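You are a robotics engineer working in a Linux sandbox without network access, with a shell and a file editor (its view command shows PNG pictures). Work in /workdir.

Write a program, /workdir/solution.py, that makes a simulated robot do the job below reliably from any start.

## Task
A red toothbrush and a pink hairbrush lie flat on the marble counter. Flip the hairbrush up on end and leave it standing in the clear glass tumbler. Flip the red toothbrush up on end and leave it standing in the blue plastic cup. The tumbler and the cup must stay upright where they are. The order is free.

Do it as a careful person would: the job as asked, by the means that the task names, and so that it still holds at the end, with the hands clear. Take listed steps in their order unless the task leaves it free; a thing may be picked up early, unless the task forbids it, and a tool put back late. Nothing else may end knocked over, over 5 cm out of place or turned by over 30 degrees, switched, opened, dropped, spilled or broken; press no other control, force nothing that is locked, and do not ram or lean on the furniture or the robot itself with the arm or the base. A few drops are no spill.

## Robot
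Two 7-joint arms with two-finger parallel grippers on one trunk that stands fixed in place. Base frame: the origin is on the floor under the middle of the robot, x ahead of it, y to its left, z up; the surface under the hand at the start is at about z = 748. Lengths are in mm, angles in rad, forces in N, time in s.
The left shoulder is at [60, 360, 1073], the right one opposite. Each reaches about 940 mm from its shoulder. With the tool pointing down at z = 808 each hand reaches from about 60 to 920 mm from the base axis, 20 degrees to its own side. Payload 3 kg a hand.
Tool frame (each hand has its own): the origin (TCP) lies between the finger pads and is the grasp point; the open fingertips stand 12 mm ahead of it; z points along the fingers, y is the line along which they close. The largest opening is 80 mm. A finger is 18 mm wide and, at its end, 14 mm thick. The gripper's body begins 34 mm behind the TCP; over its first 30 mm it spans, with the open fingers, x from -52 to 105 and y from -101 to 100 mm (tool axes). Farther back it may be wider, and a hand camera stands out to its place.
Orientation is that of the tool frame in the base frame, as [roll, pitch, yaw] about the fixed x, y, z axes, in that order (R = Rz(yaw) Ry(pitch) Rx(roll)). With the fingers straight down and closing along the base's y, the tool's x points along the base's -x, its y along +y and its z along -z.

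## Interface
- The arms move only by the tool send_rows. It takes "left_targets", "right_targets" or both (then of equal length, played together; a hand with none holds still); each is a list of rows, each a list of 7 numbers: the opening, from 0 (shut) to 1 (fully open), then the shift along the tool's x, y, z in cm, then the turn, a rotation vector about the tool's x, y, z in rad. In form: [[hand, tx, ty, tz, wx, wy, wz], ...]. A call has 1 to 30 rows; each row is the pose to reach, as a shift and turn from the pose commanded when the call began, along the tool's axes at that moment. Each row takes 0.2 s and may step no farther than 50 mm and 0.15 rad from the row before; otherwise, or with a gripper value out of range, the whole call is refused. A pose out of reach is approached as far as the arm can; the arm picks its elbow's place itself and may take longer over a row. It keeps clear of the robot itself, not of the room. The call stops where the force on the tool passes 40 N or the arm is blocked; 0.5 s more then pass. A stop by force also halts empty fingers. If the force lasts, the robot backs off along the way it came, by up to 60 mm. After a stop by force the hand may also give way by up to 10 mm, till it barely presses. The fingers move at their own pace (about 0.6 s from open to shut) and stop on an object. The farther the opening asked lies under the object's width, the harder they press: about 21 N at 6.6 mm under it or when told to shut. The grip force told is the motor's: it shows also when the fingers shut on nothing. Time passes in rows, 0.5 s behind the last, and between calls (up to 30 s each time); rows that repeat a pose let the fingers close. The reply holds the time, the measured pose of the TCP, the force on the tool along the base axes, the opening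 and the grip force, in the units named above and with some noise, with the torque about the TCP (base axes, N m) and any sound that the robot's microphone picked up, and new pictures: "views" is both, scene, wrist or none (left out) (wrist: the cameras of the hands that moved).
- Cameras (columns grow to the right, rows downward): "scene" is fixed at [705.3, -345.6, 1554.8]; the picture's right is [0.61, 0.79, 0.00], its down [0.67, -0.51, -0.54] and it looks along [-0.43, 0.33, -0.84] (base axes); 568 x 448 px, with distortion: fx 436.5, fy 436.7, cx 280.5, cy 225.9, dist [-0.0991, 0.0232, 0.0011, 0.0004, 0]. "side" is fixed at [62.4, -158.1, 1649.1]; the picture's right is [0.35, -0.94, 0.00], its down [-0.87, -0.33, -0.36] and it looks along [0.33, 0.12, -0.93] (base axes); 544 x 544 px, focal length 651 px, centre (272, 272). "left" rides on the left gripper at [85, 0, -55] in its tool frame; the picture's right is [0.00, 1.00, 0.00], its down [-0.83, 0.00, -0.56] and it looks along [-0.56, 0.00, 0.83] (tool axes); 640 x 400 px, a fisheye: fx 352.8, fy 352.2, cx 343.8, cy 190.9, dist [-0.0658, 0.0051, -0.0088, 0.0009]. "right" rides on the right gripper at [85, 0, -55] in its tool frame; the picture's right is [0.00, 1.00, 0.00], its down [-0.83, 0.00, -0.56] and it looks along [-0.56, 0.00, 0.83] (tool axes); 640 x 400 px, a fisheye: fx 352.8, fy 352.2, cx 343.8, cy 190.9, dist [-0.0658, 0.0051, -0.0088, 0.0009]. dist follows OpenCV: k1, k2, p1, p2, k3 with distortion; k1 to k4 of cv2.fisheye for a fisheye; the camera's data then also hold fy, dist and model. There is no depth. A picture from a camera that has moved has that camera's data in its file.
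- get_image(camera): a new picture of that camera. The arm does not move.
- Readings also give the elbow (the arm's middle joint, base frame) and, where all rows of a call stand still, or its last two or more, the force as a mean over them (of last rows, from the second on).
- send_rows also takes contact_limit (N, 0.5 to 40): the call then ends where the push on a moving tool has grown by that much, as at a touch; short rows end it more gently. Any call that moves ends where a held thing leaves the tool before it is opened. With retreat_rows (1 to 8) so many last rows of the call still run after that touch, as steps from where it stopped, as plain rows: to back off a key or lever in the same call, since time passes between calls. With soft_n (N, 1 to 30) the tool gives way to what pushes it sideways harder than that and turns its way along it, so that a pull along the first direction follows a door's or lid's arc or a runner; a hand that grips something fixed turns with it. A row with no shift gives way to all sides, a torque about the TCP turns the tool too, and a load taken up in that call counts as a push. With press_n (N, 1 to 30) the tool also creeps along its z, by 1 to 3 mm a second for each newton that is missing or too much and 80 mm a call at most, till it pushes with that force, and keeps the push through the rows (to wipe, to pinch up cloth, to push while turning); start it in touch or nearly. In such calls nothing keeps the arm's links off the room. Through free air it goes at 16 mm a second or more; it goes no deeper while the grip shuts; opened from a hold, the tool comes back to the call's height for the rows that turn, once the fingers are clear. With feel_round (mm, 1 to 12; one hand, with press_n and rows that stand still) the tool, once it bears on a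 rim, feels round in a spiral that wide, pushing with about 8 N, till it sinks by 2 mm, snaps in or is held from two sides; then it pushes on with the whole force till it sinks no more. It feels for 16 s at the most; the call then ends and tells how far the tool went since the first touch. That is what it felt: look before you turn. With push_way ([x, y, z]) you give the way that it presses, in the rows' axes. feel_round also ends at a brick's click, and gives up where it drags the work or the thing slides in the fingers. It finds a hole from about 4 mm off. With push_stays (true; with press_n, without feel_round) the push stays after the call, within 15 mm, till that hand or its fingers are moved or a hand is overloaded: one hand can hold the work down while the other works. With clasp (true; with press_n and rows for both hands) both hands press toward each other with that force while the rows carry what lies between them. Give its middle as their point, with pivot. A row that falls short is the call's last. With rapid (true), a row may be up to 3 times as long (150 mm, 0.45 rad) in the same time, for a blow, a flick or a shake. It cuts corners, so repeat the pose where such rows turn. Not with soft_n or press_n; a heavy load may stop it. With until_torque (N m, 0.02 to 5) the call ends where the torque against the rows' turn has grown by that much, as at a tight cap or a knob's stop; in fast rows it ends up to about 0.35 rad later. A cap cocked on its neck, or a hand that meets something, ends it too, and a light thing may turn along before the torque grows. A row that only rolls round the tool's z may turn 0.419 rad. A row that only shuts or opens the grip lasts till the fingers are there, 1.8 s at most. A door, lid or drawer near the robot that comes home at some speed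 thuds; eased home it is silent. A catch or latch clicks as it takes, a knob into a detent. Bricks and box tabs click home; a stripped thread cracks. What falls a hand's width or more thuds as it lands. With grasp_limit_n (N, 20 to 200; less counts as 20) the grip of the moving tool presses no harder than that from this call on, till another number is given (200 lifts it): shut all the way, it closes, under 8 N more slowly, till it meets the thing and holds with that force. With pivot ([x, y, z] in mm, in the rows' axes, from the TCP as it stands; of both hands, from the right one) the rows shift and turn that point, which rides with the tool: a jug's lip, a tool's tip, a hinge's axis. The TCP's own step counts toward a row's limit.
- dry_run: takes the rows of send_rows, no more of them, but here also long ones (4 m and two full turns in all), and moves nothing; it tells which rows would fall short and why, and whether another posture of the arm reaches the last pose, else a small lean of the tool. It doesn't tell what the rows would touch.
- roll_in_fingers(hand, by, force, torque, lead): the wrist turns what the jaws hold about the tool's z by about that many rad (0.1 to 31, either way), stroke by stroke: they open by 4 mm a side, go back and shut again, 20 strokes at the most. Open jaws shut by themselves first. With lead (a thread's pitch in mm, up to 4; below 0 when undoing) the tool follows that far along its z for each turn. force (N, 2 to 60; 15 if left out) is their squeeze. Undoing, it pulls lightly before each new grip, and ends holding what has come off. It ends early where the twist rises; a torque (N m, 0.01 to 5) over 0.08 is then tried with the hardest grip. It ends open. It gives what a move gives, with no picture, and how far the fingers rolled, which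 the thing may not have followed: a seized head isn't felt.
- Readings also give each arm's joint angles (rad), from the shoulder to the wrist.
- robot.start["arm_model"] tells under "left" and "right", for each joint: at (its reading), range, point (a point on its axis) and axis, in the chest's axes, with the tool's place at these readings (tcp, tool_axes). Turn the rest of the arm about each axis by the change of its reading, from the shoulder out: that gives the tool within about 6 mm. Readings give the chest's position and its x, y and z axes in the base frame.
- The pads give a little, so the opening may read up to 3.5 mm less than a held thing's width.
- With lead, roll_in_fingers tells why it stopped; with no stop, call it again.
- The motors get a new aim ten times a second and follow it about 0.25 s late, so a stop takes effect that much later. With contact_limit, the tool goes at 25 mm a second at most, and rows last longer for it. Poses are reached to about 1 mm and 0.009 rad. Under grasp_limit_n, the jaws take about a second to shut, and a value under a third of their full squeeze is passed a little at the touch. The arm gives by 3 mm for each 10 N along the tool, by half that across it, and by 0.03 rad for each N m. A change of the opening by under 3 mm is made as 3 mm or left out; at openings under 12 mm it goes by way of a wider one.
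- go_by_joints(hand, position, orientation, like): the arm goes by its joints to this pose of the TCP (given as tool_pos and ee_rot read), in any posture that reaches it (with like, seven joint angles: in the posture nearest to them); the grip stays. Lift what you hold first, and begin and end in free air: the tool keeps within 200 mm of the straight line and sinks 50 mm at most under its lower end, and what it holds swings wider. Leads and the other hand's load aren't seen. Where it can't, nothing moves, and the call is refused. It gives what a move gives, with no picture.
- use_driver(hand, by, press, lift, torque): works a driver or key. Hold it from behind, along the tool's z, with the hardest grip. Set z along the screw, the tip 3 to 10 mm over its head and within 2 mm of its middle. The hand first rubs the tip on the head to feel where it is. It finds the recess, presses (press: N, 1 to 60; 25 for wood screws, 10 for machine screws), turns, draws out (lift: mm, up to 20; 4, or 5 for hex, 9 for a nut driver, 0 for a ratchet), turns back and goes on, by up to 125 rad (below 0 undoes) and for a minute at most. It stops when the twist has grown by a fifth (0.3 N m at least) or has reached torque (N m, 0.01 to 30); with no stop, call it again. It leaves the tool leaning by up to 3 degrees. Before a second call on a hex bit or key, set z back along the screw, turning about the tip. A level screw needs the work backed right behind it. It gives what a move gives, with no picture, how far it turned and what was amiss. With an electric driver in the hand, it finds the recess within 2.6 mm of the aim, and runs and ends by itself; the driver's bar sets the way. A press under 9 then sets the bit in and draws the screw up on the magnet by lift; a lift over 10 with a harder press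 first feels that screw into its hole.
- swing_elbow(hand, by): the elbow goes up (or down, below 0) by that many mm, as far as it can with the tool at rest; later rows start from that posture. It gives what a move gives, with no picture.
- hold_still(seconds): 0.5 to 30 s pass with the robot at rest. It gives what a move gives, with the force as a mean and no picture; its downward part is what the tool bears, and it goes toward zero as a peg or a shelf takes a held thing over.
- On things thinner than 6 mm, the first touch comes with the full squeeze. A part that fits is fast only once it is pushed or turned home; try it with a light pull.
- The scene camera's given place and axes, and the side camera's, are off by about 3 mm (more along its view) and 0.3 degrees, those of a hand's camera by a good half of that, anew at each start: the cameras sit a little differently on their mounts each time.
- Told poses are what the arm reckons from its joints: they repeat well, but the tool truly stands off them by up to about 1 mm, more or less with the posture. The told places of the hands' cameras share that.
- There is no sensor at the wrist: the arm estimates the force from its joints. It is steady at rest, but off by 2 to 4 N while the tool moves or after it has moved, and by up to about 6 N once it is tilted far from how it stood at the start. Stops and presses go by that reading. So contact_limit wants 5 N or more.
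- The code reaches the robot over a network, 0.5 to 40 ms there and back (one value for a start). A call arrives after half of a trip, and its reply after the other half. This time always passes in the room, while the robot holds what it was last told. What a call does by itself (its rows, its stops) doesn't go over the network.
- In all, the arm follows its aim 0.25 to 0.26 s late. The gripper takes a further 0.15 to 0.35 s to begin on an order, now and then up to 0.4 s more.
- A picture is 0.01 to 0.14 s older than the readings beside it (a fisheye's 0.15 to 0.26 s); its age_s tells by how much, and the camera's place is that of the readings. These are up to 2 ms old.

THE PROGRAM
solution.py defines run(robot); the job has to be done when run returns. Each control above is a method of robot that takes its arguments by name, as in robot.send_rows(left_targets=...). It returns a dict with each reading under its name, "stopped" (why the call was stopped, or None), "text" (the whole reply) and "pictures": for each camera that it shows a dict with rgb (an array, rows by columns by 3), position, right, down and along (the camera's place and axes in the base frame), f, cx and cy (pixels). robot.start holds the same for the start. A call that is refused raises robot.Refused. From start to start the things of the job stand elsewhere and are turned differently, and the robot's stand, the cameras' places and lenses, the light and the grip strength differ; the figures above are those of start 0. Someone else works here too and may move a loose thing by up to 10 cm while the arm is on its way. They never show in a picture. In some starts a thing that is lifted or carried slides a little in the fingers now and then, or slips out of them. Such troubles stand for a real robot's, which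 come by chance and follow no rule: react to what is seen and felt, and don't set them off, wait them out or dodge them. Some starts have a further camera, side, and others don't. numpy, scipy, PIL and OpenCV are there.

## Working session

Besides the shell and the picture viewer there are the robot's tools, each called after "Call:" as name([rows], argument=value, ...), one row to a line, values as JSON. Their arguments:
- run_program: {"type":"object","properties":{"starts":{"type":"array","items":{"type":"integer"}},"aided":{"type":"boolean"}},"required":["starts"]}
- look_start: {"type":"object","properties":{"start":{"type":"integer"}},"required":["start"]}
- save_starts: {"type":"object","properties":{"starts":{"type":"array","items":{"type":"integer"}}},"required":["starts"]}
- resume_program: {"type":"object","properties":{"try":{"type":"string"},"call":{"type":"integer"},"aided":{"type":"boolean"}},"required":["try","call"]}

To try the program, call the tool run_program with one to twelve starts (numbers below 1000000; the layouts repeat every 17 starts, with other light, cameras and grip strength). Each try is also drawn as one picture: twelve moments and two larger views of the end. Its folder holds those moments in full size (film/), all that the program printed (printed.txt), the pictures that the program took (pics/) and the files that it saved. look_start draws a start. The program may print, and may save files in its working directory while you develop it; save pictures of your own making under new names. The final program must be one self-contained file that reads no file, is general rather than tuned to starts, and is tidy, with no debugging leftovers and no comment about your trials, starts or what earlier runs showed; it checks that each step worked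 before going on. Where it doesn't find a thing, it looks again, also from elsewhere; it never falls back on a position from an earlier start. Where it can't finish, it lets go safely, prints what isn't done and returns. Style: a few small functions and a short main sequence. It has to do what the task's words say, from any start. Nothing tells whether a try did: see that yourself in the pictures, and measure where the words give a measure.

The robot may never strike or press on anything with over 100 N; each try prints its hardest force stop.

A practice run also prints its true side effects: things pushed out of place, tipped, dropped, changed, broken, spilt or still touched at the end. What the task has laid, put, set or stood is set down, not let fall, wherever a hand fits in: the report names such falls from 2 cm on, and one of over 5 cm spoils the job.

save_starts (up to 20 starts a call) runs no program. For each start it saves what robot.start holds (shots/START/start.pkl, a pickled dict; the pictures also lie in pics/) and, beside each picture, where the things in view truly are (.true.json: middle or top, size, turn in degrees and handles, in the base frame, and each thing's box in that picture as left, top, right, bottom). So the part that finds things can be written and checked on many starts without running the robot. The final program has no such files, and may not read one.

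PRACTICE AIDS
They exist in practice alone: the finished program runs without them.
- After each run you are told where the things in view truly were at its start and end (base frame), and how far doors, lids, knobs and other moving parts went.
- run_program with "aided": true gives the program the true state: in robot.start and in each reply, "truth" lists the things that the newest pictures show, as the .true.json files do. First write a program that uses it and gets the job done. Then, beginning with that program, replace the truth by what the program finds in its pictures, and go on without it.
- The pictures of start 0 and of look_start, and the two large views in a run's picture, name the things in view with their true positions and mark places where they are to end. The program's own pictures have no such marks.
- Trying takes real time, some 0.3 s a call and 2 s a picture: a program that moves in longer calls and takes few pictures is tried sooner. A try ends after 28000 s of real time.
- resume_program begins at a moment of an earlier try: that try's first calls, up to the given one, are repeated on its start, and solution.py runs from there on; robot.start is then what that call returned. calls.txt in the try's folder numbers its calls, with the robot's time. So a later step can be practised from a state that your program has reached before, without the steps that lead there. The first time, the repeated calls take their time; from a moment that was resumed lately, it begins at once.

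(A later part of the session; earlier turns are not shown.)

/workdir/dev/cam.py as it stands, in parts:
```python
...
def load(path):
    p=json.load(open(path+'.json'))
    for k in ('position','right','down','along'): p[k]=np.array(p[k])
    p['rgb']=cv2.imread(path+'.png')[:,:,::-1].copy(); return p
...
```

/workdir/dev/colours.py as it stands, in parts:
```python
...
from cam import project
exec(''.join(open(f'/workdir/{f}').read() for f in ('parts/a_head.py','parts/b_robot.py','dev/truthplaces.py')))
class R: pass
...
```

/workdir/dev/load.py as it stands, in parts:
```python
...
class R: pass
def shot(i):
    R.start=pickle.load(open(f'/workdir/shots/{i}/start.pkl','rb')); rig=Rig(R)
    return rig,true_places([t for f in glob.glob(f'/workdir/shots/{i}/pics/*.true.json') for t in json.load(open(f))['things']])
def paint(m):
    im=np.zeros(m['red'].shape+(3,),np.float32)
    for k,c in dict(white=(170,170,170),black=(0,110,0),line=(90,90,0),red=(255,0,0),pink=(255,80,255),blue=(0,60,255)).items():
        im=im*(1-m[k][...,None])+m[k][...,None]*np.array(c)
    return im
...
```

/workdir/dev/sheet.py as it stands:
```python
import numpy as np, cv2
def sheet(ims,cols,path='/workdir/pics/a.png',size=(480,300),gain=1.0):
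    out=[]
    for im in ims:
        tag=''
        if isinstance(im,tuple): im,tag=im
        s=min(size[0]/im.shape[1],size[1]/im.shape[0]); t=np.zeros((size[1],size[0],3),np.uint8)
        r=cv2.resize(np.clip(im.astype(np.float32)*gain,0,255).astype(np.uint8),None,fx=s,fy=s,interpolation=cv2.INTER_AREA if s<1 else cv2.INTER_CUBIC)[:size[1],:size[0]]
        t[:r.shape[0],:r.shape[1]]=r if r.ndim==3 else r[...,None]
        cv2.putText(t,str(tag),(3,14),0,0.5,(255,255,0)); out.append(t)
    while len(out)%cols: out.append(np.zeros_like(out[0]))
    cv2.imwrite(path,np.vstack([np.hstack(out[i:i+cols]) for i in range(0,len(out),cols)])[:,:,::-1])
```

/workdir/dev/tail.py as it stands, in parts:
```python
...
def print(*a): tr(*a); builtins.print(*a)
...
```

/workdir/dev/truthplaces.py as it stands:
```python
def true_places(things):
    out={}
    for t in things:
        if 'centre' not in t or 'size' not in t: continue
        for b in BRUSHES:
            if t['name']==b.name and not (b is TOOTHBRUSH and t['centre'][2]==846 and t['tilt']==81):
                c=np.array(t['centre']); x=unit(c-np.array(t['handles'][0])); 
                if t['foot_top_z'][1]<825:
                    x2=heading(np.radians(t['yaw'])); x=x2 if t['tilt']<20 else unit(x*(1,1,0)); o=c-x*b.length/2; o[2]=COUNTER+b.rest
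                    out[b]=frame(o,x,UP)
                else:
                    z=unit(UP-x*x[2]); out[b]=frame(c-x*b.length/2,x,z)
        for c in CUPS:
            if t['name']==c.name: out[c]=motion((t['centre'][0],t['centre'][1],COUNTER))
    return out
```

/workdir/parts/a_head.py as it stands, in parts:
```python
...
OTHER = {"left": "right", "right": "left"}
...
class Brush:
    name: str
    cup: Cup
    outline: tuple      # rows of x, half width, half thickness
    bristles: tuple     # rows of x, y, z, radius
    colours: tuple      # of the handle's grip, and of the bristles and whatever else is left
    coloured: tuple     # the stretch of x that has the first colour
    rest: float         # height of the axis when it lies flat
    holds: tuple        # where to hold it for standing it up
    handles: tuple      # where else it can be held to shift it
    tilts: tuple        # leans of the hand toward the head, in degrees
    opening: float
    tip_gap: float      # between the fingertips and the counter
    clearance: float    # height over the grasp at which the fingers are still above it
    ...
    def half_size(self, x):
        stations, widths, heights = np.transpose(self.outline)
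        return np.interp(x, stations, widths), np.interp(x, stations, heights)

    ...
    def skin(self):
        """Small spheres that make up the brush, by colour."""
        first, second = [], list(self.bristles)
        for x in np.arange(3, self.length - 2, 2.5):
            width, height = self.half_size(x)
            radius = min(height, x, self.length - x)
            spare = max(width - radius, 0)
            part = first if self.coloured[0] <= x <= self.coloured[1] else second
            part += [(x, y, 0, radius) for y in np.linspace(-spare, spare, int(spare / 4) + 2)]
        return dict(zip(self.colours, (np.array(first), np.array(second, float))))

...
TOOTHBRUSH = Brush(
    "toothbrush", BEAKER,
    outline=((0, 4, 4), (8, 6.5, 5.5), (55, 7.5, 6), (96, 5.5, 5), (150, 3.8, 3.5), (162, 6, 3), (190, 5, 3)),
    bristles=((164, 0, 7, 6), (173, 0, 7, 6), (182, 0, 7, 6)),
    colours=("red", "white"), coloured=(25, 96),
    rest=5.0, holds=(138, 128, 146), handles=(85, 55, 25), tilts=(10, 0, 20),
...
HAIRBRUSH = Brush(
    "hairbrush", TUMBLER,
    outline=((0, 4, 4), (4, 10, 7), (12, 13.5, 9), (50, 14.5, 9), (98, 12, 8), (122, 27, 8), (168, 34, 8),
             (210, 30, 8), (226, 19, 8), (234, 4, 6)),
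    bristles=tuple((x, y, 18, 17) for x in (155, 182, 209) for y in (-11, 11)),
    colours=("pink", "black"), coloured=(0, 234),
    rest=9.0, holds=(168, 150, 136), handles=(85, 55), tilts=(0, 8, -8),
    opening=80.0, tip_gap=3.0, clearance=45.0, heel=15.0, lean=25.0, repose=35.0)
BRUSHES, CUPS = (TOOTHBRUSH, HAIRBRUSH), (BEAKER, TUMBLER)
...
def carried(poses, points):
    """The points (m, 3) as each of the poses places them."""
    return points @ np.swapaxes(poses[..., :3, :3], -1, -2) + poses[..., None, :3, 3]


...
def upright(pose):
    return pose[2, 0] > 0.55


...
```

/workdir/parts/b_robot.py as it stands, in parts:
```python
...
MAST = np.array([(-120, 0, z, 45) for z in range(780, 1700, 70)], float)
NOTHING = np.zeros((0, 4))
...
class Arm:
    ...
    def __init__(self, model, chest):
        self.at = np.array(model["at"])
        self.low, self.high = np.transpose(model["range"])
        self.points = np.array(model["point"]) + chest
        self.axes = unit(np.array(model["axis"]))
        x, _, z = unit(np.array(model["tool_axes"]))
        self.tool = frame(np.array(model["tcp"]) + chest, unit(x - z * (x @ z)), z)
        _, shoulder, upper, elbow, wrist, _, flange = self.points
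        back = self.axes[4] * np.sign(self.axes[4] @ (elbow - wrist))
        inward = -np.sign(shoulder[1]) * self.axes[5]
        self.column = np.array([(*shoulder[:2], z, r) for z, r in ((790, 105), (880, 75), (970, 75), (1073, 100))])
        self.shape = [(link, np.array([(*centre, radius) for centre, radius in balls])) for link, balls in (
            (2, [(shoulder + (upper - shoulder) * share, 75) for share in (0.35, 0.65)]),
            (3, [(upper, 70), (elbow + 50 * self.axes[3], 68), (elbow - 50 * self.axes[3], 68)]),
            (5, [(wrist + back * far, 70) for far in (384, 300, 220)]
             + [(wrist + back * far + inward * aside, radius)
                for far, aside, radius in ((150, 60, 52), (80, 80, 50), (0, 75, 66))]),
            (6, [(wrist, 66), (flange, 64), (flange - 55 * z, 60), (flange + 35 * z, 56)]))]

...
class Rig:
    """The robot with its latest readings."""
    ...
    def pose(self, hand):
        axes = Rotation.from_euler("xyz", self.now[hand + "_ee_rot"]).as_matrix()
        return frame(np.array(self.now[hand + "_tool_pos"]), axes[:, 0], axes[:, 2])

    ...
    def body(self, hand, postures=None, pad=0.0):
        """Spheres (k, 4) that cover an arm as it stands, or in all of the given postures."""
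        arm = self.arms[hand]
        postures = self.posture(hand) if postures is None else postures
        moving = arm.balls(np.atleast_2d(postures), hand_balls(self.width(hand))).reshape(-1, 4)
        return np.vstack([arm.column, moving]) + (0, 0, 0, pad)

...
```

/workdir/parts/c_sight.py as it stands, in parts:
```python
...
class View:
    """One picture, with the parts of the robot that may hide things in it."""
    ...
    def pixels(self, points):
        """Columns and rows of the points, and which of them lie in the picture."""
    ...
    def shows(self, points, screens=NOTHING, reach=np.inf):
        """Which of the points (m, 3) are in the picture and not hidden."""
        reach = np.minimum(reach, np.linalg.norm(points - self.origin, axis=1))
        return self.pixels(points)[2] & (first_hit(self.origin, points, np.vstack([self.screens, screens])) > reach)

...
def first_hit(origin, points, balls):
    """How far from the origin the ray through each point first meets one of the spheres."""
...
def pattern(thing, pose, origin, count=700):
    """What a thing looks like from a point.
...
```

```bash
cd /workdir; head -24 runs/012_start0/trace.txt; echo; cat runs/012_start3/trace.txt; echo; grep -v survey runs/012_start13/trace.txt | head -70 | cut -c1-170
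```

```text
   4.4    survey plast OK n4 m0.74 s1.0 e0.27 [ 550. -221.  748.]   
   4.4    survey tumbl OK n4 m0.38 s1.0 e0.08 [ 441. -230.  748.]   
   4.4    survey tooth OK n8 m0.73 s1.0 e0.41 [284. -88. 753.] [ 0.39 -0.92  0.  ]  err [-0.  1.  0. -3. -0.  0.]
   4.4    survey hairb OK n8 m0.81 s1.0 e0.46 [286.  78. 757.] [ 0.95 -0.3   0.  ]  err [-4. -0.  0. -3.  2.  0.]
   4.4 SURVEY missing [] cpu 5.2
   4.4 PLAN hairbrush right stand cost 6.9 d 168 tilt -0 side 1 toward -54 cpu 1.8
  15.5  watcher at [201. 341. 344.] cpu 0.1
  22.5    pick hairb OK n2 m0.78 s1.0 e0.55 [290.  82. 757.] [ 0.95 -0.32  0.  ] d5 err [-0.  4.  0. -1.  2.  0.]
  23.9    pick hairb OK n9 m0.77 s0.7 e0.42 [303.  98. 757.] [1.   0.07 0.  ] d109 err [ -4. -15.   0.  -4.   5.   0.]
  23.9 Setback: the hairbrush no longer lies where it did.
  29.4    let_go hairb OK n2 m0.85 s1.0 e0.49 [308. 114. 757.] [ 1.   -0.02  0.  ] d16 err [ 1.  1.  0.  1. -0.  0.]
  37.7    survey plast OK n1 m0.73 s1.0 e0.26 [ 551. -222.  748.]  d1 err [-0. -2.]
  37.7    survey tumbl OK n5 m0.36 s1.0 e0.07 [ 441. -231.  748.]  d1 err [-1. -1.]
  37.7    survey tooth OK n2 m0.72 s1.0 e0.40 [284. -89. 753.] [ 0.4  -0.92  0.  ] d0 err [-0.  0.  0. -2. -0.  0.]
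  37.7    survey hairb OK n2 m0.78 s1.0 e0.43 [303. 112. 757.] [ 1.   -0.01  0.  ] d5 err [-4. -1.  0. -4.  0.  0.]
  37.7 SURVEY missing [] cpu 1.3
  37.7 PLAN hairbrush right stand cost 7.0 d 168 tilt -0 side 1 toward -72 cpu 1.9
  37.7  watcher at [-163.  591.  533.] cpu 0.0
  46.6    pick hairb OK n2 m0.79 s1.0 e0.57 [308. 112. 757.] [ 1.   -0.01  0.  ] d5 err [ 1. -1.  0.  1.  1.  0.]
  48.2    pick hairb OK n9 m0.57 s0.6 e0.28 [665. 114. 757.] [-1.   -0.03  0.  ] d358 err [ 358.    1.    0. -109.   -2.    0.]
  48.2 Setback: the hairbrush no longer lies where it did.
  53.8    let_go hairb OK n9 m0.82 s1.0 e0.63 [305. 113. 757.] [ 1.   -0.02  0.  ] d360 err [-2.  0.  0. -2.  0.  0.]
  59.6    survey plast OK n1 m0.73 s1.0 e0.26 [ 550. -222.  748.]  d0 err [-1. -2.]
  59.6    survey tumbl OK n5 m0.37 s1.0 e0.08 [ 441. -230.  748.]  d1 err [-1. -0.]

   4.1    survey plast OK n4 m0.83 s1.0 e0.30 [ 387. -356.  748.]   err [-0. -1.]
   4.1    survey tumbl OK n4 m0.38 s1.0 e0.08 [464. 116. 748.]   
   4.1    survey tooth OK n8 m0.75 s1.0 e0.40 [ 299. -204.  753.] [0.9  0.44 0.  ]  err [ 1. -2.  0.  0. -0.  0.]
   4.1    survey hairb OK n8 m0.76 s1.0 e0.46 [299. 253. 757.] [ 0.21 -0.98  0.  ]  err [ 0.  1.  0. -0.  1.  0.]
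   4.1 SURVEY missing [] cpu 5.1
   4.1 PLAN toothbrush left stand cost 8.6 d 142 tilt 20 side 1 toward -90 cpu 1.4
  11.7  watcher at [-191.   -2.  548.] cpu 0.1
  18.1    pick tooth OK n2 m0.93 s1.0 e0.70 [ 298. -204.  753.] [0.9  0.45 0.  ] d1 err [-0. -2.  0. -1. -0.  0.]
  19.7    pick tooth OK n2 m0.91 s0.9 e0.77 [ 296. -205.  753.] [0.89 0.45 0.  ] d3 err [-2. -3.  0. -4.  0.  0.]
  23.5  pick None w 7.0
  30.0    insert plast OK n1 m0.81 s1.0 e0.13 [ 393. -356.  748.]  d6 err [ 6. -1.]
  30.0    held m0.77 s0.9 e0.48 butt [ 3.8  2.1 -2.5] deg [ 1.3  0.  -0.7] err [  2.   4.  -1.   0. -15.  -2.]
  35.2    insert plast OK n1 m0.74 s0.8 e0.10 [ 395. -358.  748.]  d2 err [ 8. -3.]
  35.2    held m0.73 s0.9 e0.38 butt [ 3.2  3.1 -2.6] deg [ 2.1 -1.2 -0.8] err [  6.   1.   2.  -0. -14.   1.]
  39.3  insert True w 7.0
  44.3    let_go tooth OK n1 m0.79 s1.0 e0.62 [ 391. -331.  755.] [-0.01 -0.48  0.87] d13 err [  2.   6.   5.   1. -15.  -5.]
  54.0    survey plast OK n1 m0.80 s1.0 e0.26 [ 389. -356.  748.]  d6 err [ 2. -1.]
  54.0    survey tumbl OK n5 m0.38 s1.0 e0.08 [464. 116. 748.]  d0 err [1. 0.]
  54.0    survey tooth OK n1 m0.66 s1.0 e0.26 [ 395. -335.  750.] [-0.03 -0.45  0.89] d7 err [  6.   2.   0.   0. -13.  -7.]
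  54.0    survey hairb OK n2 m0.76 s1.0 e0.46 [300. 253. 757.] [ 0.2  -0.98  0.  ] d1 err [ 1.  1.  0. -0.  0.  0.]
  54.0 SURVEY missing [] cpu 1.1
  54.0 Done: the toothbrush stands in the plastic cup.
  54.0 Not done: the hairbrush was not seen standing in the tumbler.

   4.4 SURVEY missing [] cpu 5.2
   4.4 PLAN toothbrush right stand cost 8.3 d 142 tilt 20 side 1 toward -18 cpu 1.1
  14.4  watcher at [148. 251. 295.] cpu 0.1
  21.6    pick tooth OK n2 m0.89 s1.0 e0.64 [ 393. -230.  753.] [ 0.58 -0.82  0.  ] d6 err [2. 1. 0. 2. 1. 0.]
  23.2    pick tooth OK n2 m0.77 s0.9 e0.58 [ 395. -228.  753.] [ 0.56 -0.83  0.  ] d3 err [4. 3. 0. 1. 1. 0.]
  26.9  pick None w 7.0
  28.6    stopped go_by_joints stopped (right hand): the held thing left the tool; the commanded pose is now the measured one
  28.6    posture off [ 0.18  0.26 -0.57 -0.02  0.53  0.06 -0.58]
  29.8 Setback: the right arm was stopped: stopped (right hand): the held thing left the tool; the commanded pose is now the measured one.
  34.7    let_go tooth OK n2 m0.82 s1.0 e0.43 [ 419. -234.  753.] [ 0.58 -0.81  0.  ] d29 err [ 4. -1.  0.  3. -2.  0.]
  45.4 SURVEY missing [] cpu 0.9
  45.4 PLAN toothbrush right stand cost 8.3 d 142 tilt 20 side 1 toward -18 cpu 1.1
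  51.3  watcher at [149. 252. 295.] cpu 0.1
  58.5    pick tooth OK n2 m0.89 s1.0 e0.65 [ 417. -232.  753.] [ 0.59 -0.81  0.  ] d6 err [2. 1. 0. 2. 1. 0.]
  60.1    pick tooth OK n2 m0.78 s0.9 e0.58 [ 419. -229.  753.] [ 0.57 -0.82  0.  ] d5 err [4. 5. 0. 0. 2. 0.]
  63.8  pick None w 6.6
  65.5    stopped go_by_joints stopped (right hand): the held thing left the tool; the commanded pose is now the measured one
  65.5    posture off [ 0.02  0.06 -0.12  0.    0.12 -0.01 -0.13]
  67.2 Setback: the right arm was stopped: stopped (right hand): the held thing left the tool; the commanded pose is now the measured one.
  72.2    let_go tooth OK n9 m0.79 s1.0 e0.45 [ 441. -163.  753.] [ 0.74 -0.67  0.  ] d110 err [ 4.  1.  0.  2. -1.  0.]
  83.7 SURVEY missing [] cpu 0.9
  83.7 PLAN toothbrush right stand cost 8.8 d 142 tilt 20 side 1 toward -36 cpu 1.6
  90.0  watcher at [148. 251. 296.] cpu 0.1
  96.7    pick tooth OK n2 m0.75 s1.0 e0.51 [ 444. -159.  753.] [ 0.73 -0.68  0.  ] d8 err [ 7.  5.  0.  2. -0.  0.]
  98.3    pick tooth OK n9 m0.53 s0.9 e0.30 [ 443. -156.  753.] [ 0.73 -0.68  0.  ] d3 err [6. 8. 0. 1. 3. 0.]
 102.8  pick None w 7.3
 104.5    stopped go_by_joints stopped (right hand): the held thing left the tool; the commanded pose is now the measured one
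 104.5    posture off [ 0.08  0.04 -0.2   0.02  0.16 -0.12 -0.17]
 106.2 Setback: the right arm was stopped: stopped (right hand): the held thing left the tool; the commanded pose is now the measured one.
 111.1    let_go tooth OK n2 m0.83 s1.0 e0.54 [ 398. -126.  753.] [ 0.85 -0.52  0.  ] d64 err [ 5.  1.  0.  4. -0.  0.]
 121.3 SURVEY missing [] cpu 0.8
 121.3 PLAN toothbrush right stand cost 8.8 d 142 tilt 20 side 1 toward -36 cpu 2.1
 128.0  watcher at [148. 251. 295.] cpu 0.1
 134.9    pick tooth OK n9 m0.59 s1.0 e0.34 [ 398. -120.  753.] [ 0.83 -0.55  0.  ] d8 err [ 5.  7.  0.  1. -0.  0.]
 137.4    pick tooth NO n9 m0.33 s1.0 e0.09 [ 399. -119.  753.] [ 0.85 -0.53  0.  ] d6 err [6. 8. 0. 4. 5. 0.]
 137.4 Setback: the toothbrush no longer lies where it did.
 143.1    let_go tooth OK n2 m0.72 s1.0 e0.57 [ 396. -124.  753.] [ 0.85 -0.52  0.  ] d4 err [4. 3. 0. 3. 2. 0.]
 153.9 SURVEY missing [] cpu 0.9
 153.9 PLAN toothbrush right stand cost 8.8 d 142 tilt 20 side 1 toward -36 cpu 2.2
 160.6  watcher at [148. 251. 295.] cpu 0.1
 167.6    pick tooth OK n9 m0.59 s1.0 e0.34 [ 399. -120.  753.] [ 0.83 -0.55  0.  ] d9 err [ 6.  7.  0.  2. -0.  0.]
 170.1    pick tooth OK n9 m0.36 s0.9 e0.12 [ 397. -119.  753.] [ 0.85 -0.53  0.  ] d6 err [4. 8. 0. 3. 6. 0.]
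 174.9  pick None w 7.0
 181.1    insert plast OK n1 m0.94 s1.0 e0.27 [408. -45. 748.]  d3 err [-0.  2.]
 181.1    held m0.81 s0.9 e0.62 butt [  3.6  -1.8 -13.7] deg [-0.1 -4.4  1. ] err [ -5.   3.   0.  13. -10.   1.]
 186.2    insert plast OK n1 m0.93 s1.0 e0.25 [407. -45. 748.]  d1 err [-1.  2.]
 186.2    held m0.79 s0.9 e0.62 butt [ 3.9 -4.3 -9.1] deg [-2.  -4.4  1.3] err [-7. -4.  2. 12. -4.  1.]
 190.4  insert True w 6.3
 195.1    let_go tooth OK n1 m0.72 s1.0 e0.50 [399. -30. 752.] [ 0.31 -0.3   0.9 ] d11 err [ 1.  2.  2. 10. -4. -3.]
 203.4 SURVEY missing [] cpu 2.3
 203.4 PLAN hairbrush left stand cost 7.2 d 168 tilt -0 side 1 toward 36 cpu 1.1
 210.9  watcher at [ 148. -250.  287.] cpu 0.1
 217.3    pick hairb OK n2 m0.81 s1.0 e0.59 [404. 287. 757.] [0.83 0.56 0.  ] d5 err [ 2. -2.  0.  1. -0.  0.]
 218.7    pick hairb OK n9 m0.59 s0.6 e0.30 [693. 497. 757.] [-0.79 -0.62  0.  ] d358 err [291. 208.   0. -87. -67.   0.]
 218.7 Setback: the hairbrush no longer lies where it did.
 224.2    let_go hairb OK n9 m0.77 s1.0 e0.57 [404. 286. 757.] [0.83 0.56 0.  ] d358 err [ 2. -2.  0.  1. -1.  0.]
 234.9 SURVEY missing [] cpu 2.5
 234.9 PLAN hairbrush left stand cost 7.2 d 168 tilt -0 side 1 toward 36 cpu 1.2
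 242.9  watcher at [ 149. -251.  288.] cpu 0.1
 249.3    pick hairb OK n2 m0.81 s1.0 e0.59 [404. 288. 757.] [0.82 0.57 0.  ] d6 err [ 2. -1.  0.  1.  1.  0.]
 250.9    pick hairb OK n9 m0.59 s0.6 e0.30 [696. 494. 757.] [-0.8  -0.59  0.  ] d357 err [294. 206.   0. -88. -64.   0.]
 250.9 Setback: the hairbrush no longer lies where it did.
 256.4    let_go hairb OK n9 m0.79 s1.0 e0.59 [404. 286. 757.] [0.82 0.57 0.  ] d359 err [ 2. -2.  0.  0. -1.  0.]
 267.3 SURVEY missing [] cpu 2.2
 267.3 PLAN hairbrush left stand cost 7.2 d 168 tilt -0 side 1 toward 36 cpu 1.2
 275.0  watcher at [ 148. -250.  288.] cpu 0.1
 281.4    pick hairb OK n2 m0.81 s1.0 e0.59 [404. 288. 757.] [0.82 0.57 0.  ] d6 err [ 2. -1.  0.  1.  1.  0.]
 282.8    pick hairb OK n9 m0.58 s0.6 e0.29 [692. 497. 757.] [-0.79 -0.62  0.  ] d357 err [290. 209.   0. -87. -67.   0.]
 282.8 Setback: the hairbrush no longer lies where it did.
 288.4    let_go hairb OK n9 m0.78 s1.0 e0.58 [404. 286. 757.] [0.82 0.57 0.  ] d358 err [ 2. -3.  0.  0. -1.  0.]
```

```bash
cd /workdir && cat >> dev/load.py <<'E'
NAMES={t.name:t for t in CUPS+BRUSHES}
def entry(e,start=0):
    R.start=pickle.load(open(f'/workdir/shots/{start}/start.pkl','rb')); rig=Rig(R); rig.now=e['now']
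    return rig,View(e['pic'],np.vstack([MAST]+[rig.body(h) for h in OTHER])),true_places(e['truth'] or [])
def overlay(view,thing,pose,maps=False,screens=NOTHING,gain=1.7):
    im=(paint(view.colours) if maps else np.clip(view.picture['rgb']*gain,0,255)).astype(np.uint8).copy()
    P,d,w=pattern(thing,pose,view.origin,2500); Q=carried(pose,P); sh=view.shows(Q,screens,d); a,b,_=view.pixels(Q)
    for x,y,k,s in zip(a,b,w.T,sh):
        if s and k.max()>0: im[int(y):int(y)+2,int(x):int(x)+2]=(0,255,0) if k[0]>0 else (0,255,255)
    return im
E
export OMP_NUM_THREADS=1 OPENBLAS_NUM_THREADS=1; python - <<'E'
exec(open('/workdir/dev/load.py').read())
L=pickle.load(open('runs/012_start13/log.pkl','rb'))
P=[i for i,e in enumerate(L) if e['tag']=='pick']; print(P)
ims=[]
for i,t in ((P[1],TOOTHBRUSH),(P[7],TOOTHBRUSH),(P[10],HAIRBRUSH),(P[11],HAIRBRUSH)):
    rig,v,pl=entry(L[i],13); ims+=[v.picture['rgb']*1.7,overlay(v,t,pl[t]),paint(v.colours)]
sheet(ims,3,size=(600,375))
E
```

```text
[4, 5, 12, 13, 20, 21, 28, 29, 36, 37, 48, 49, 56, 57, 64, 65, 72, 73, 80, 81, 88, 89, 96, 97, 104, 105, 112, 113, 120, 121, 128, 129]
```

View /workdir/pics/a.png

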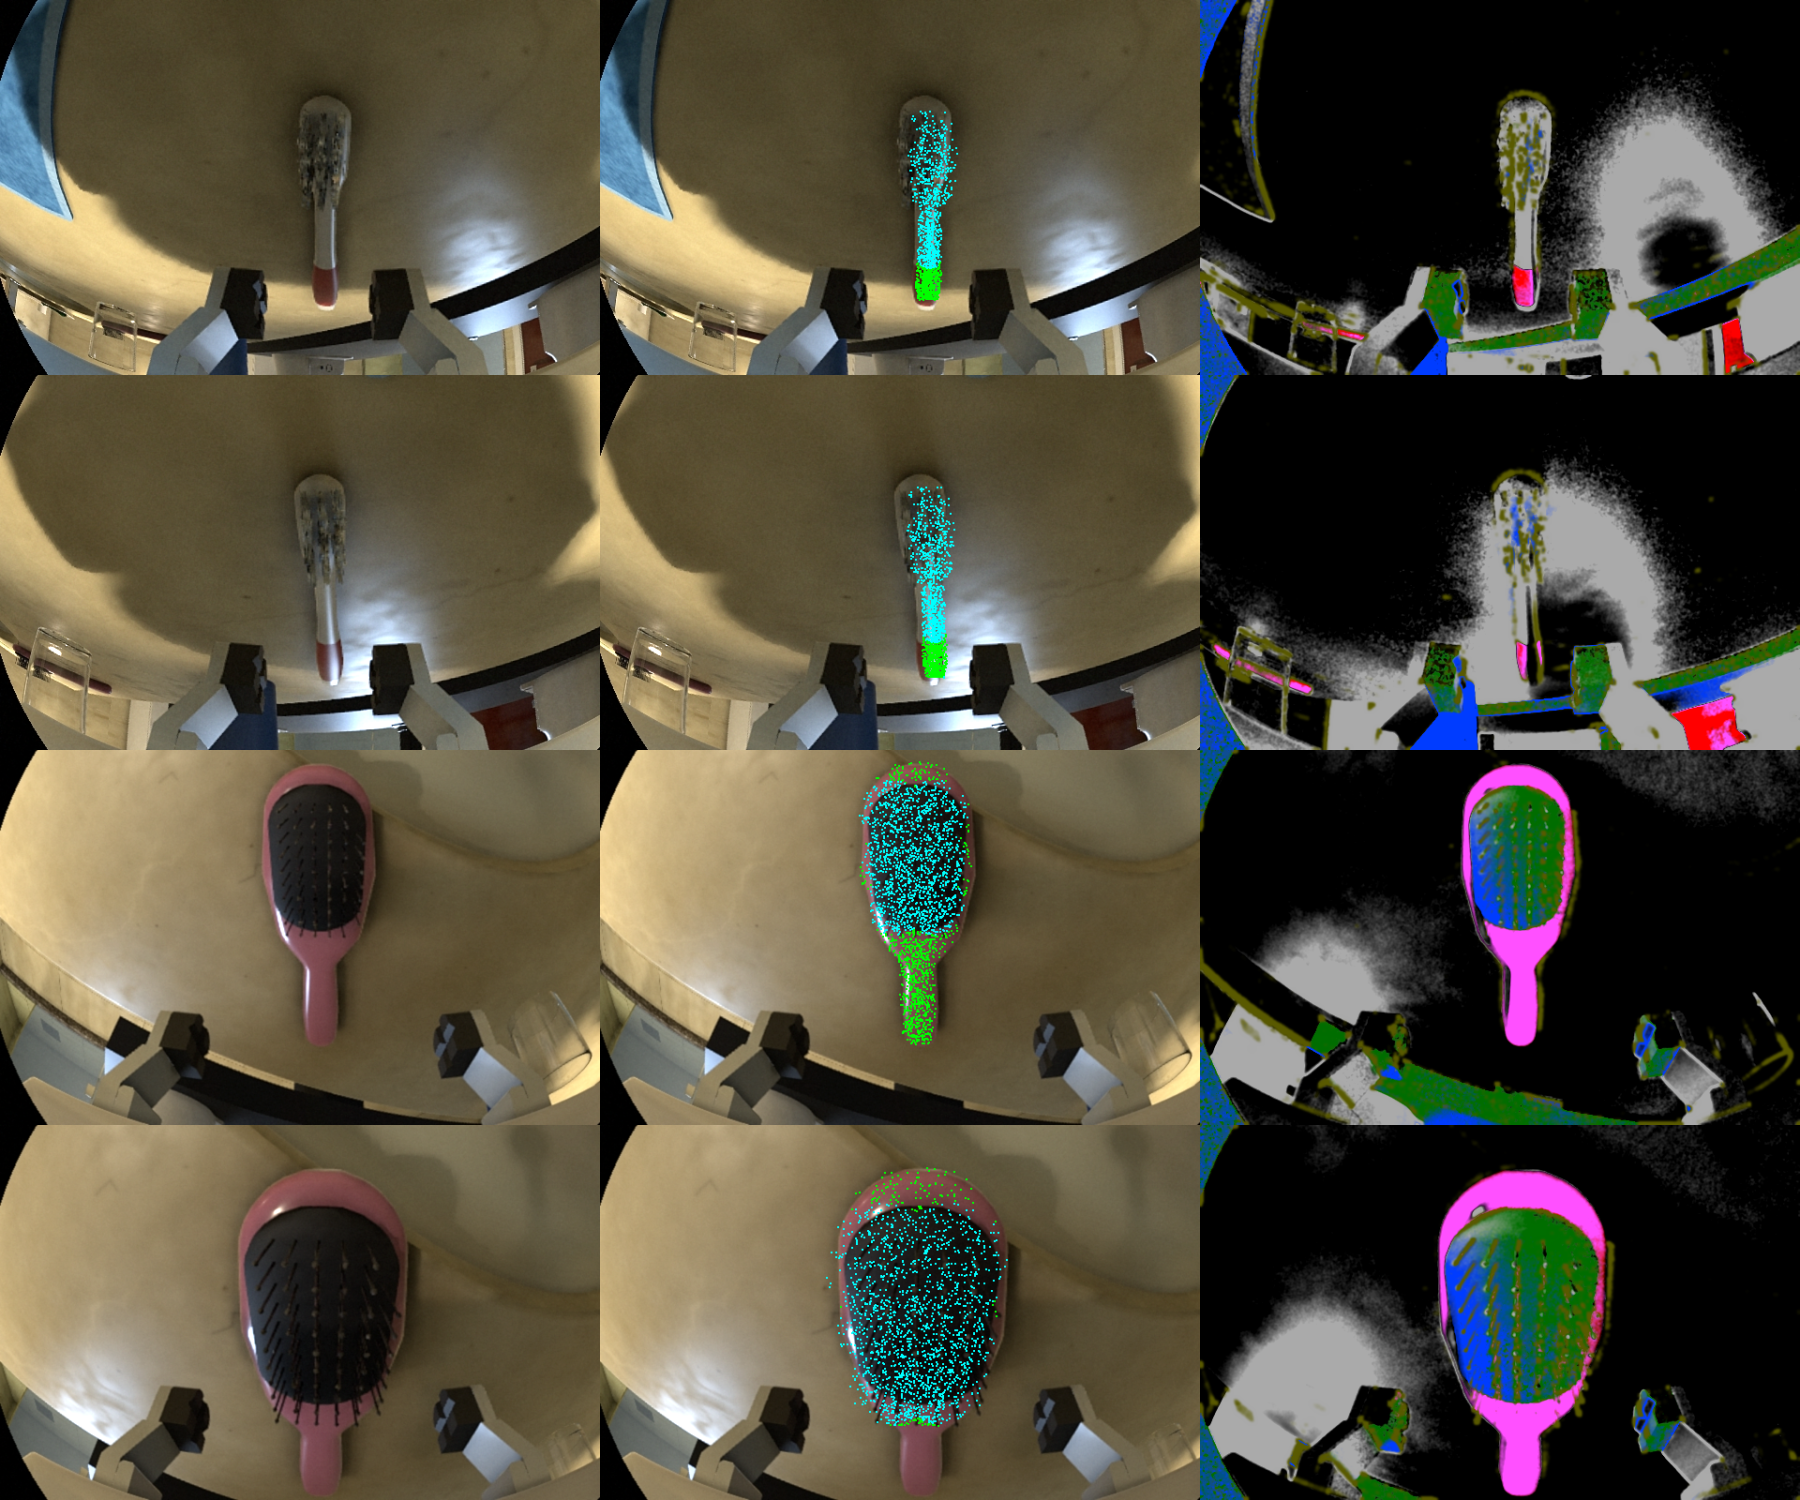

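```bash
cd /workdir && export OMP_NUM_THREADS=1 OPENBLAS_NUM_THREADS=1; python - <<'E'
exec(open('/workdir/dev/load.py').read())
L=pickle.load(open('runs/012_start13/log.pkl','rb'))
rig,v,pl=entry(L[49],13)
Q=carried(pl[HAIRBRUSH],np.array([[40,0,0.],[80,0,0]])); print(v.pixels(Q))
I=np.linalg.inv(rig.pose('left'))
for b in v.screens:
    d=first_hit(v.origin,Q,b[None])
    if np.isfinite(d).any(): print(carried(I,b[None,:3]),b[3],d,np.linalg.norm(Q-v.origin,axis=1))
P,d,w=pattern(HAIRBRUSH,pl[HAIRBRUSH],v.origin,2500); Q=carried(pl[HAIRBRUSH],P); sh=v.shows(Q,NOTHING,d)
k=P[:,0]<80; print(sh[k].mean(),(w[0,k]>0).mean(),(w[1,k]>0).mean())
E
```

```text
(array([338.74, 338.47], dtype=float32), array([368.37, 338.6 ], dtype=float32), array([ True,  True]))
[[ -0.92  -0.1  -64.07]] 56.0 [40.36 47.82] [237.7 202.7]
0.0021413276231263384 0.7965738758029979 0.0
```

```bash
cd /workdir && export OMP_NUM_THREADS=1 OPENBLAS_NUM_THREADS=1; python - <<'E'
exec(open('/workdir/dev/load.py').read())
L=pickle.load(open('runs/012_start13/log.pkl','rb'))
rig,pl=shot(13)
for h,a in rig.arms.items():
    I=np.linalg.inv(a.tool); print(carried(I,a.points[4:]), a.shape[-1][1][:,3], carried(I,a.shape[-1][1][:,:3]))
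ims=[]
idx=[i for i,e in enumerate(L) if e['tag']=='insert']; print([(i,L[i]['cam']) for i in idx])
for i in idx[:2]:
    rig,v,pl=entry(L[i],13); im=np.clip(v.picture['rgb']*1.6,0,255).astype(np.uint8); im2=im.copy()
    for b in rig.body('right'):
        u,w,ok=v.pixels(b[None,:3]); d=np.linalg.norm(b[:3]-v.origin)
        if ok[0] and d>b[3]*1.3: cv2.circle(im2,(int(u[0]),int(w[0])),int(v.picture['f']*np.arcsin(b[3]/d)),(0,255,0))
    e=L[idx[1]]; ims+=[im2,overlay(v,TOOTHBRUSH,e['held'])]
sheet(ims,2,size=(800,500))
E
```

```text
[[  86.06   18.07 -207.01]
 [  86.06   18.07 -207.01]
 [  -0.01    0.01 -100.  ]] [66. 64. 60. 56.] [[  86.06   18.07 -207.01]
 [  -0.01    0.01 -100.  ]
 [  -0.01    0.01 -155.  ]
 [  -0.01    0.01  -65.  ]]
[[  82.49  -30.63 -207.06]
 [  82.49  -30.63 -207.06]
 [  -0.05    0.01 -100.  ]] [66. 64. 60. 56.] [[  82.49  -30.63 -207.06]
 [  -0.05    0.01 -100.  ]
 [  -0.05    0.01 -155.  ]
 [  -0.05    0.01  -65.  ]]
[(38, 'left'), (39, 'right'), (40, 'left'), (41, 'right')]
```

View /workdir/pics/a.png

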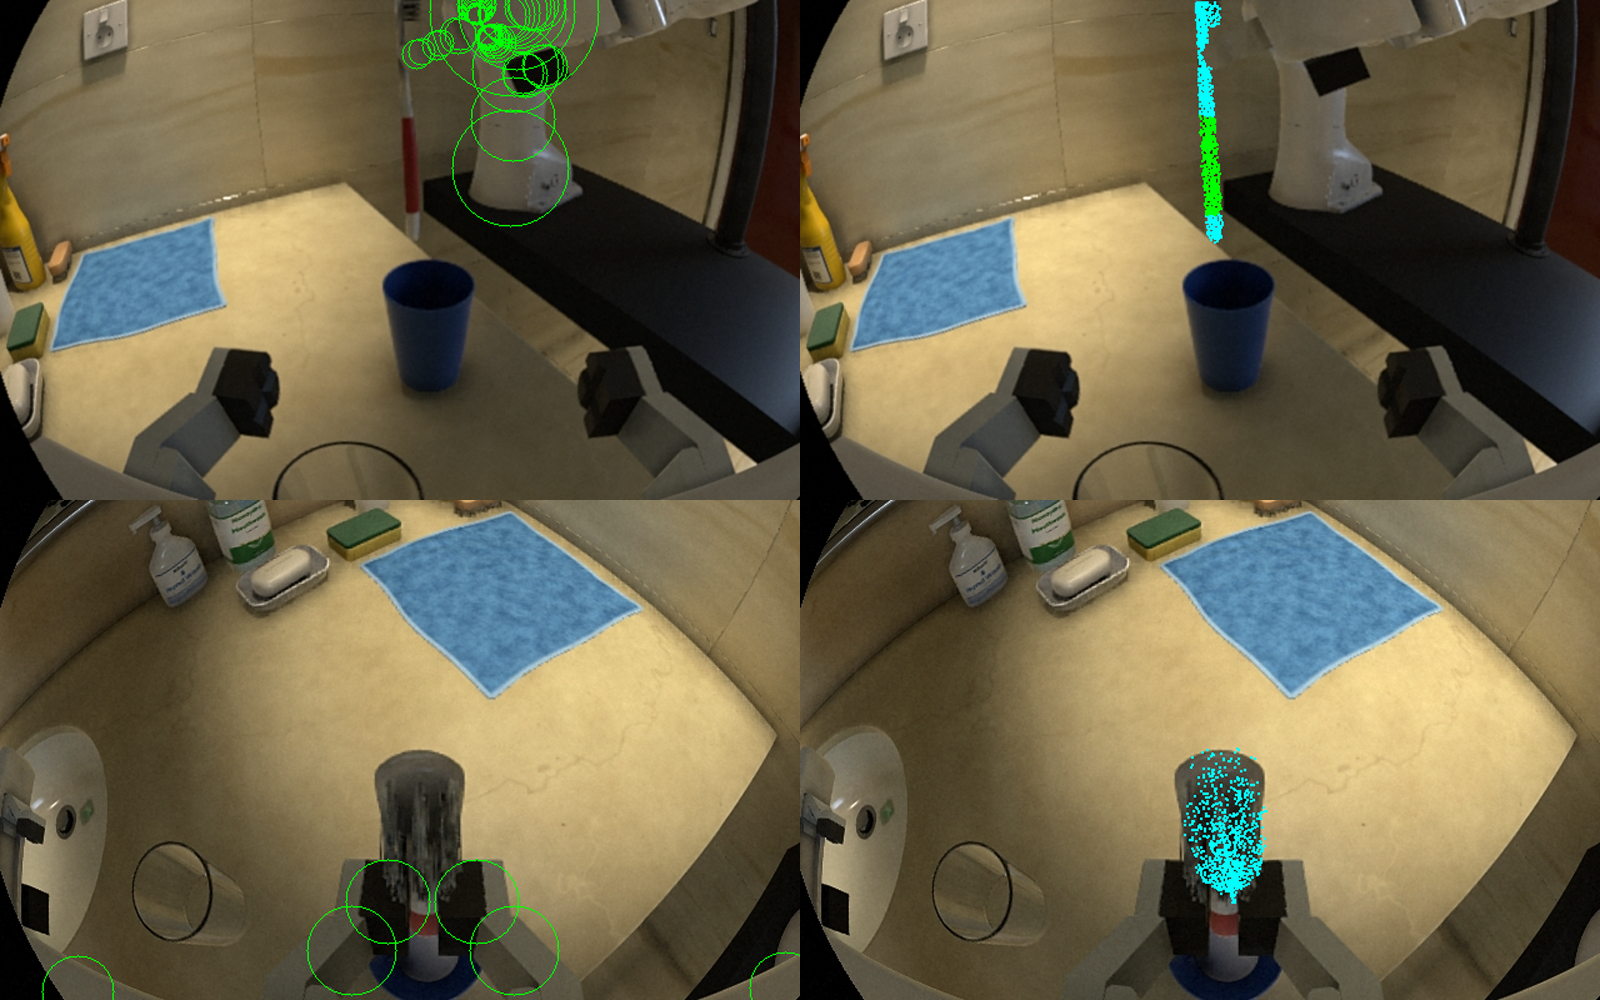

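```bash
cd /workdir && python - <<'E'
p='parts/b_robot.py'; s=open(p).read()
s=s.replace("_, shoulder, upper, elbow, wrist, _, flange = self.points\n","_, shoulder, upper, elbow, wrist, _, flange = self.points\n        housing = flange + z * ((wrist - flange) @ z)\n")
s=s.replace("(flange, 64), (flange - 55 * z, 60), (flange + 35 * z, 56)","(housing, 62), (housing - 35 * z, 56), (housing + 35 * z, 56)")
open(p,'w').write(s)
p='parts/a_head.py'; s=open(p).read()
s=s.replace("    bristles: tuple     # rows of x, y, z, radius\n","    bristles: tuple     # spheres (x, y, z, radius) that cover them\n    tuft: tuple         # spheres that make up what shows of them\n")
s=s.replace("first, second = [], list(self.bristles)","first, second = [], list(self.tuft)")
s=s.replace("    bristles=((164, 0, 7, 6), (173, 0, 7, 6), (182, 0, 7, 6)),\n","    bristles=((168, 0, 7, 8), (182, 0, 7, 8)),\n    tuft=tuple((x, 0, 7, 5.5) for x in range(164, 184, 3)),\n")
s=s.replace("for y in (-11, 11)),\n","for y in (-11, 11)),\n    tuft=tuple((x, y, 3, 15) for x in range(150, 212, 6) for y in (-13, 0, 13)),\n")
open(p,'w').write(s)
E
cat > dev/shape.py <<'E'
exec(open('/workdir/dev/load.py').read())
import dataclasses
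# close and parked views of the lying hairbrush with truth
D=[]
for run,st in (('012_start0',0),('012_start13',13),('012_start3',3),('005_start16',16),('005_start13',13),('005_start0',0)):
    L=pickle.load(open(f'runs/{run}/log.pkl','rb')); n={}
    for e in L:
        if e['cam'] not in OTHER or not e['truth']: continue
        if not any(t['name']=='hairbrush' for t in e['truth']): continue
        rig,v,pl=entry(e,st); p=pl[HAIRBRUSH]
        if upright(p) or e['tag'] in('shut','lifted','hover'): continue
        d=np.linalg.norm(v.origin-carried(p,np.array([[170,0,0]]))[0]); key=(e['cam'],int(d/60))
        if d>520 or key in n: continue
        n[key]=1; D.append((v,p,d,run))
print(len(D))
ims=[]
import cam
for v,p,d,run in D[:18]:
    P=np.stack(np.meshgrid(np.arange(-10,245,.5),np.arange(-42,42,.5),4),-1)[:,:,0]; u,w,ok=v.pixels(carried(p,P))
    im=np.clip(cv2.remap(v.picture['rgb'],u,w,cv2.INTER_CUBIC)*1.7,0,255).astype(np.uint8)
    xs=np.arange(0,235,2.)
    for s in(-1,1):
        for x,y in zip(xs,HAIRBRUSH.half_size(xs)[0]): im[int((s*y+42)*2),int((x+10)*2)]=(0,255,0)
    o=carried(np.linalg.inv(p),v.origin[None])[0]
    ims.append((im,'%s %s'%(run[4:],o.round())))
sheet(ims,3,size=(510,168))
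E
export OMP_NUM_THREADS=1 OPENBLAS_NUM_THREADS=1; python dev/shape.py
```

```text
17
```

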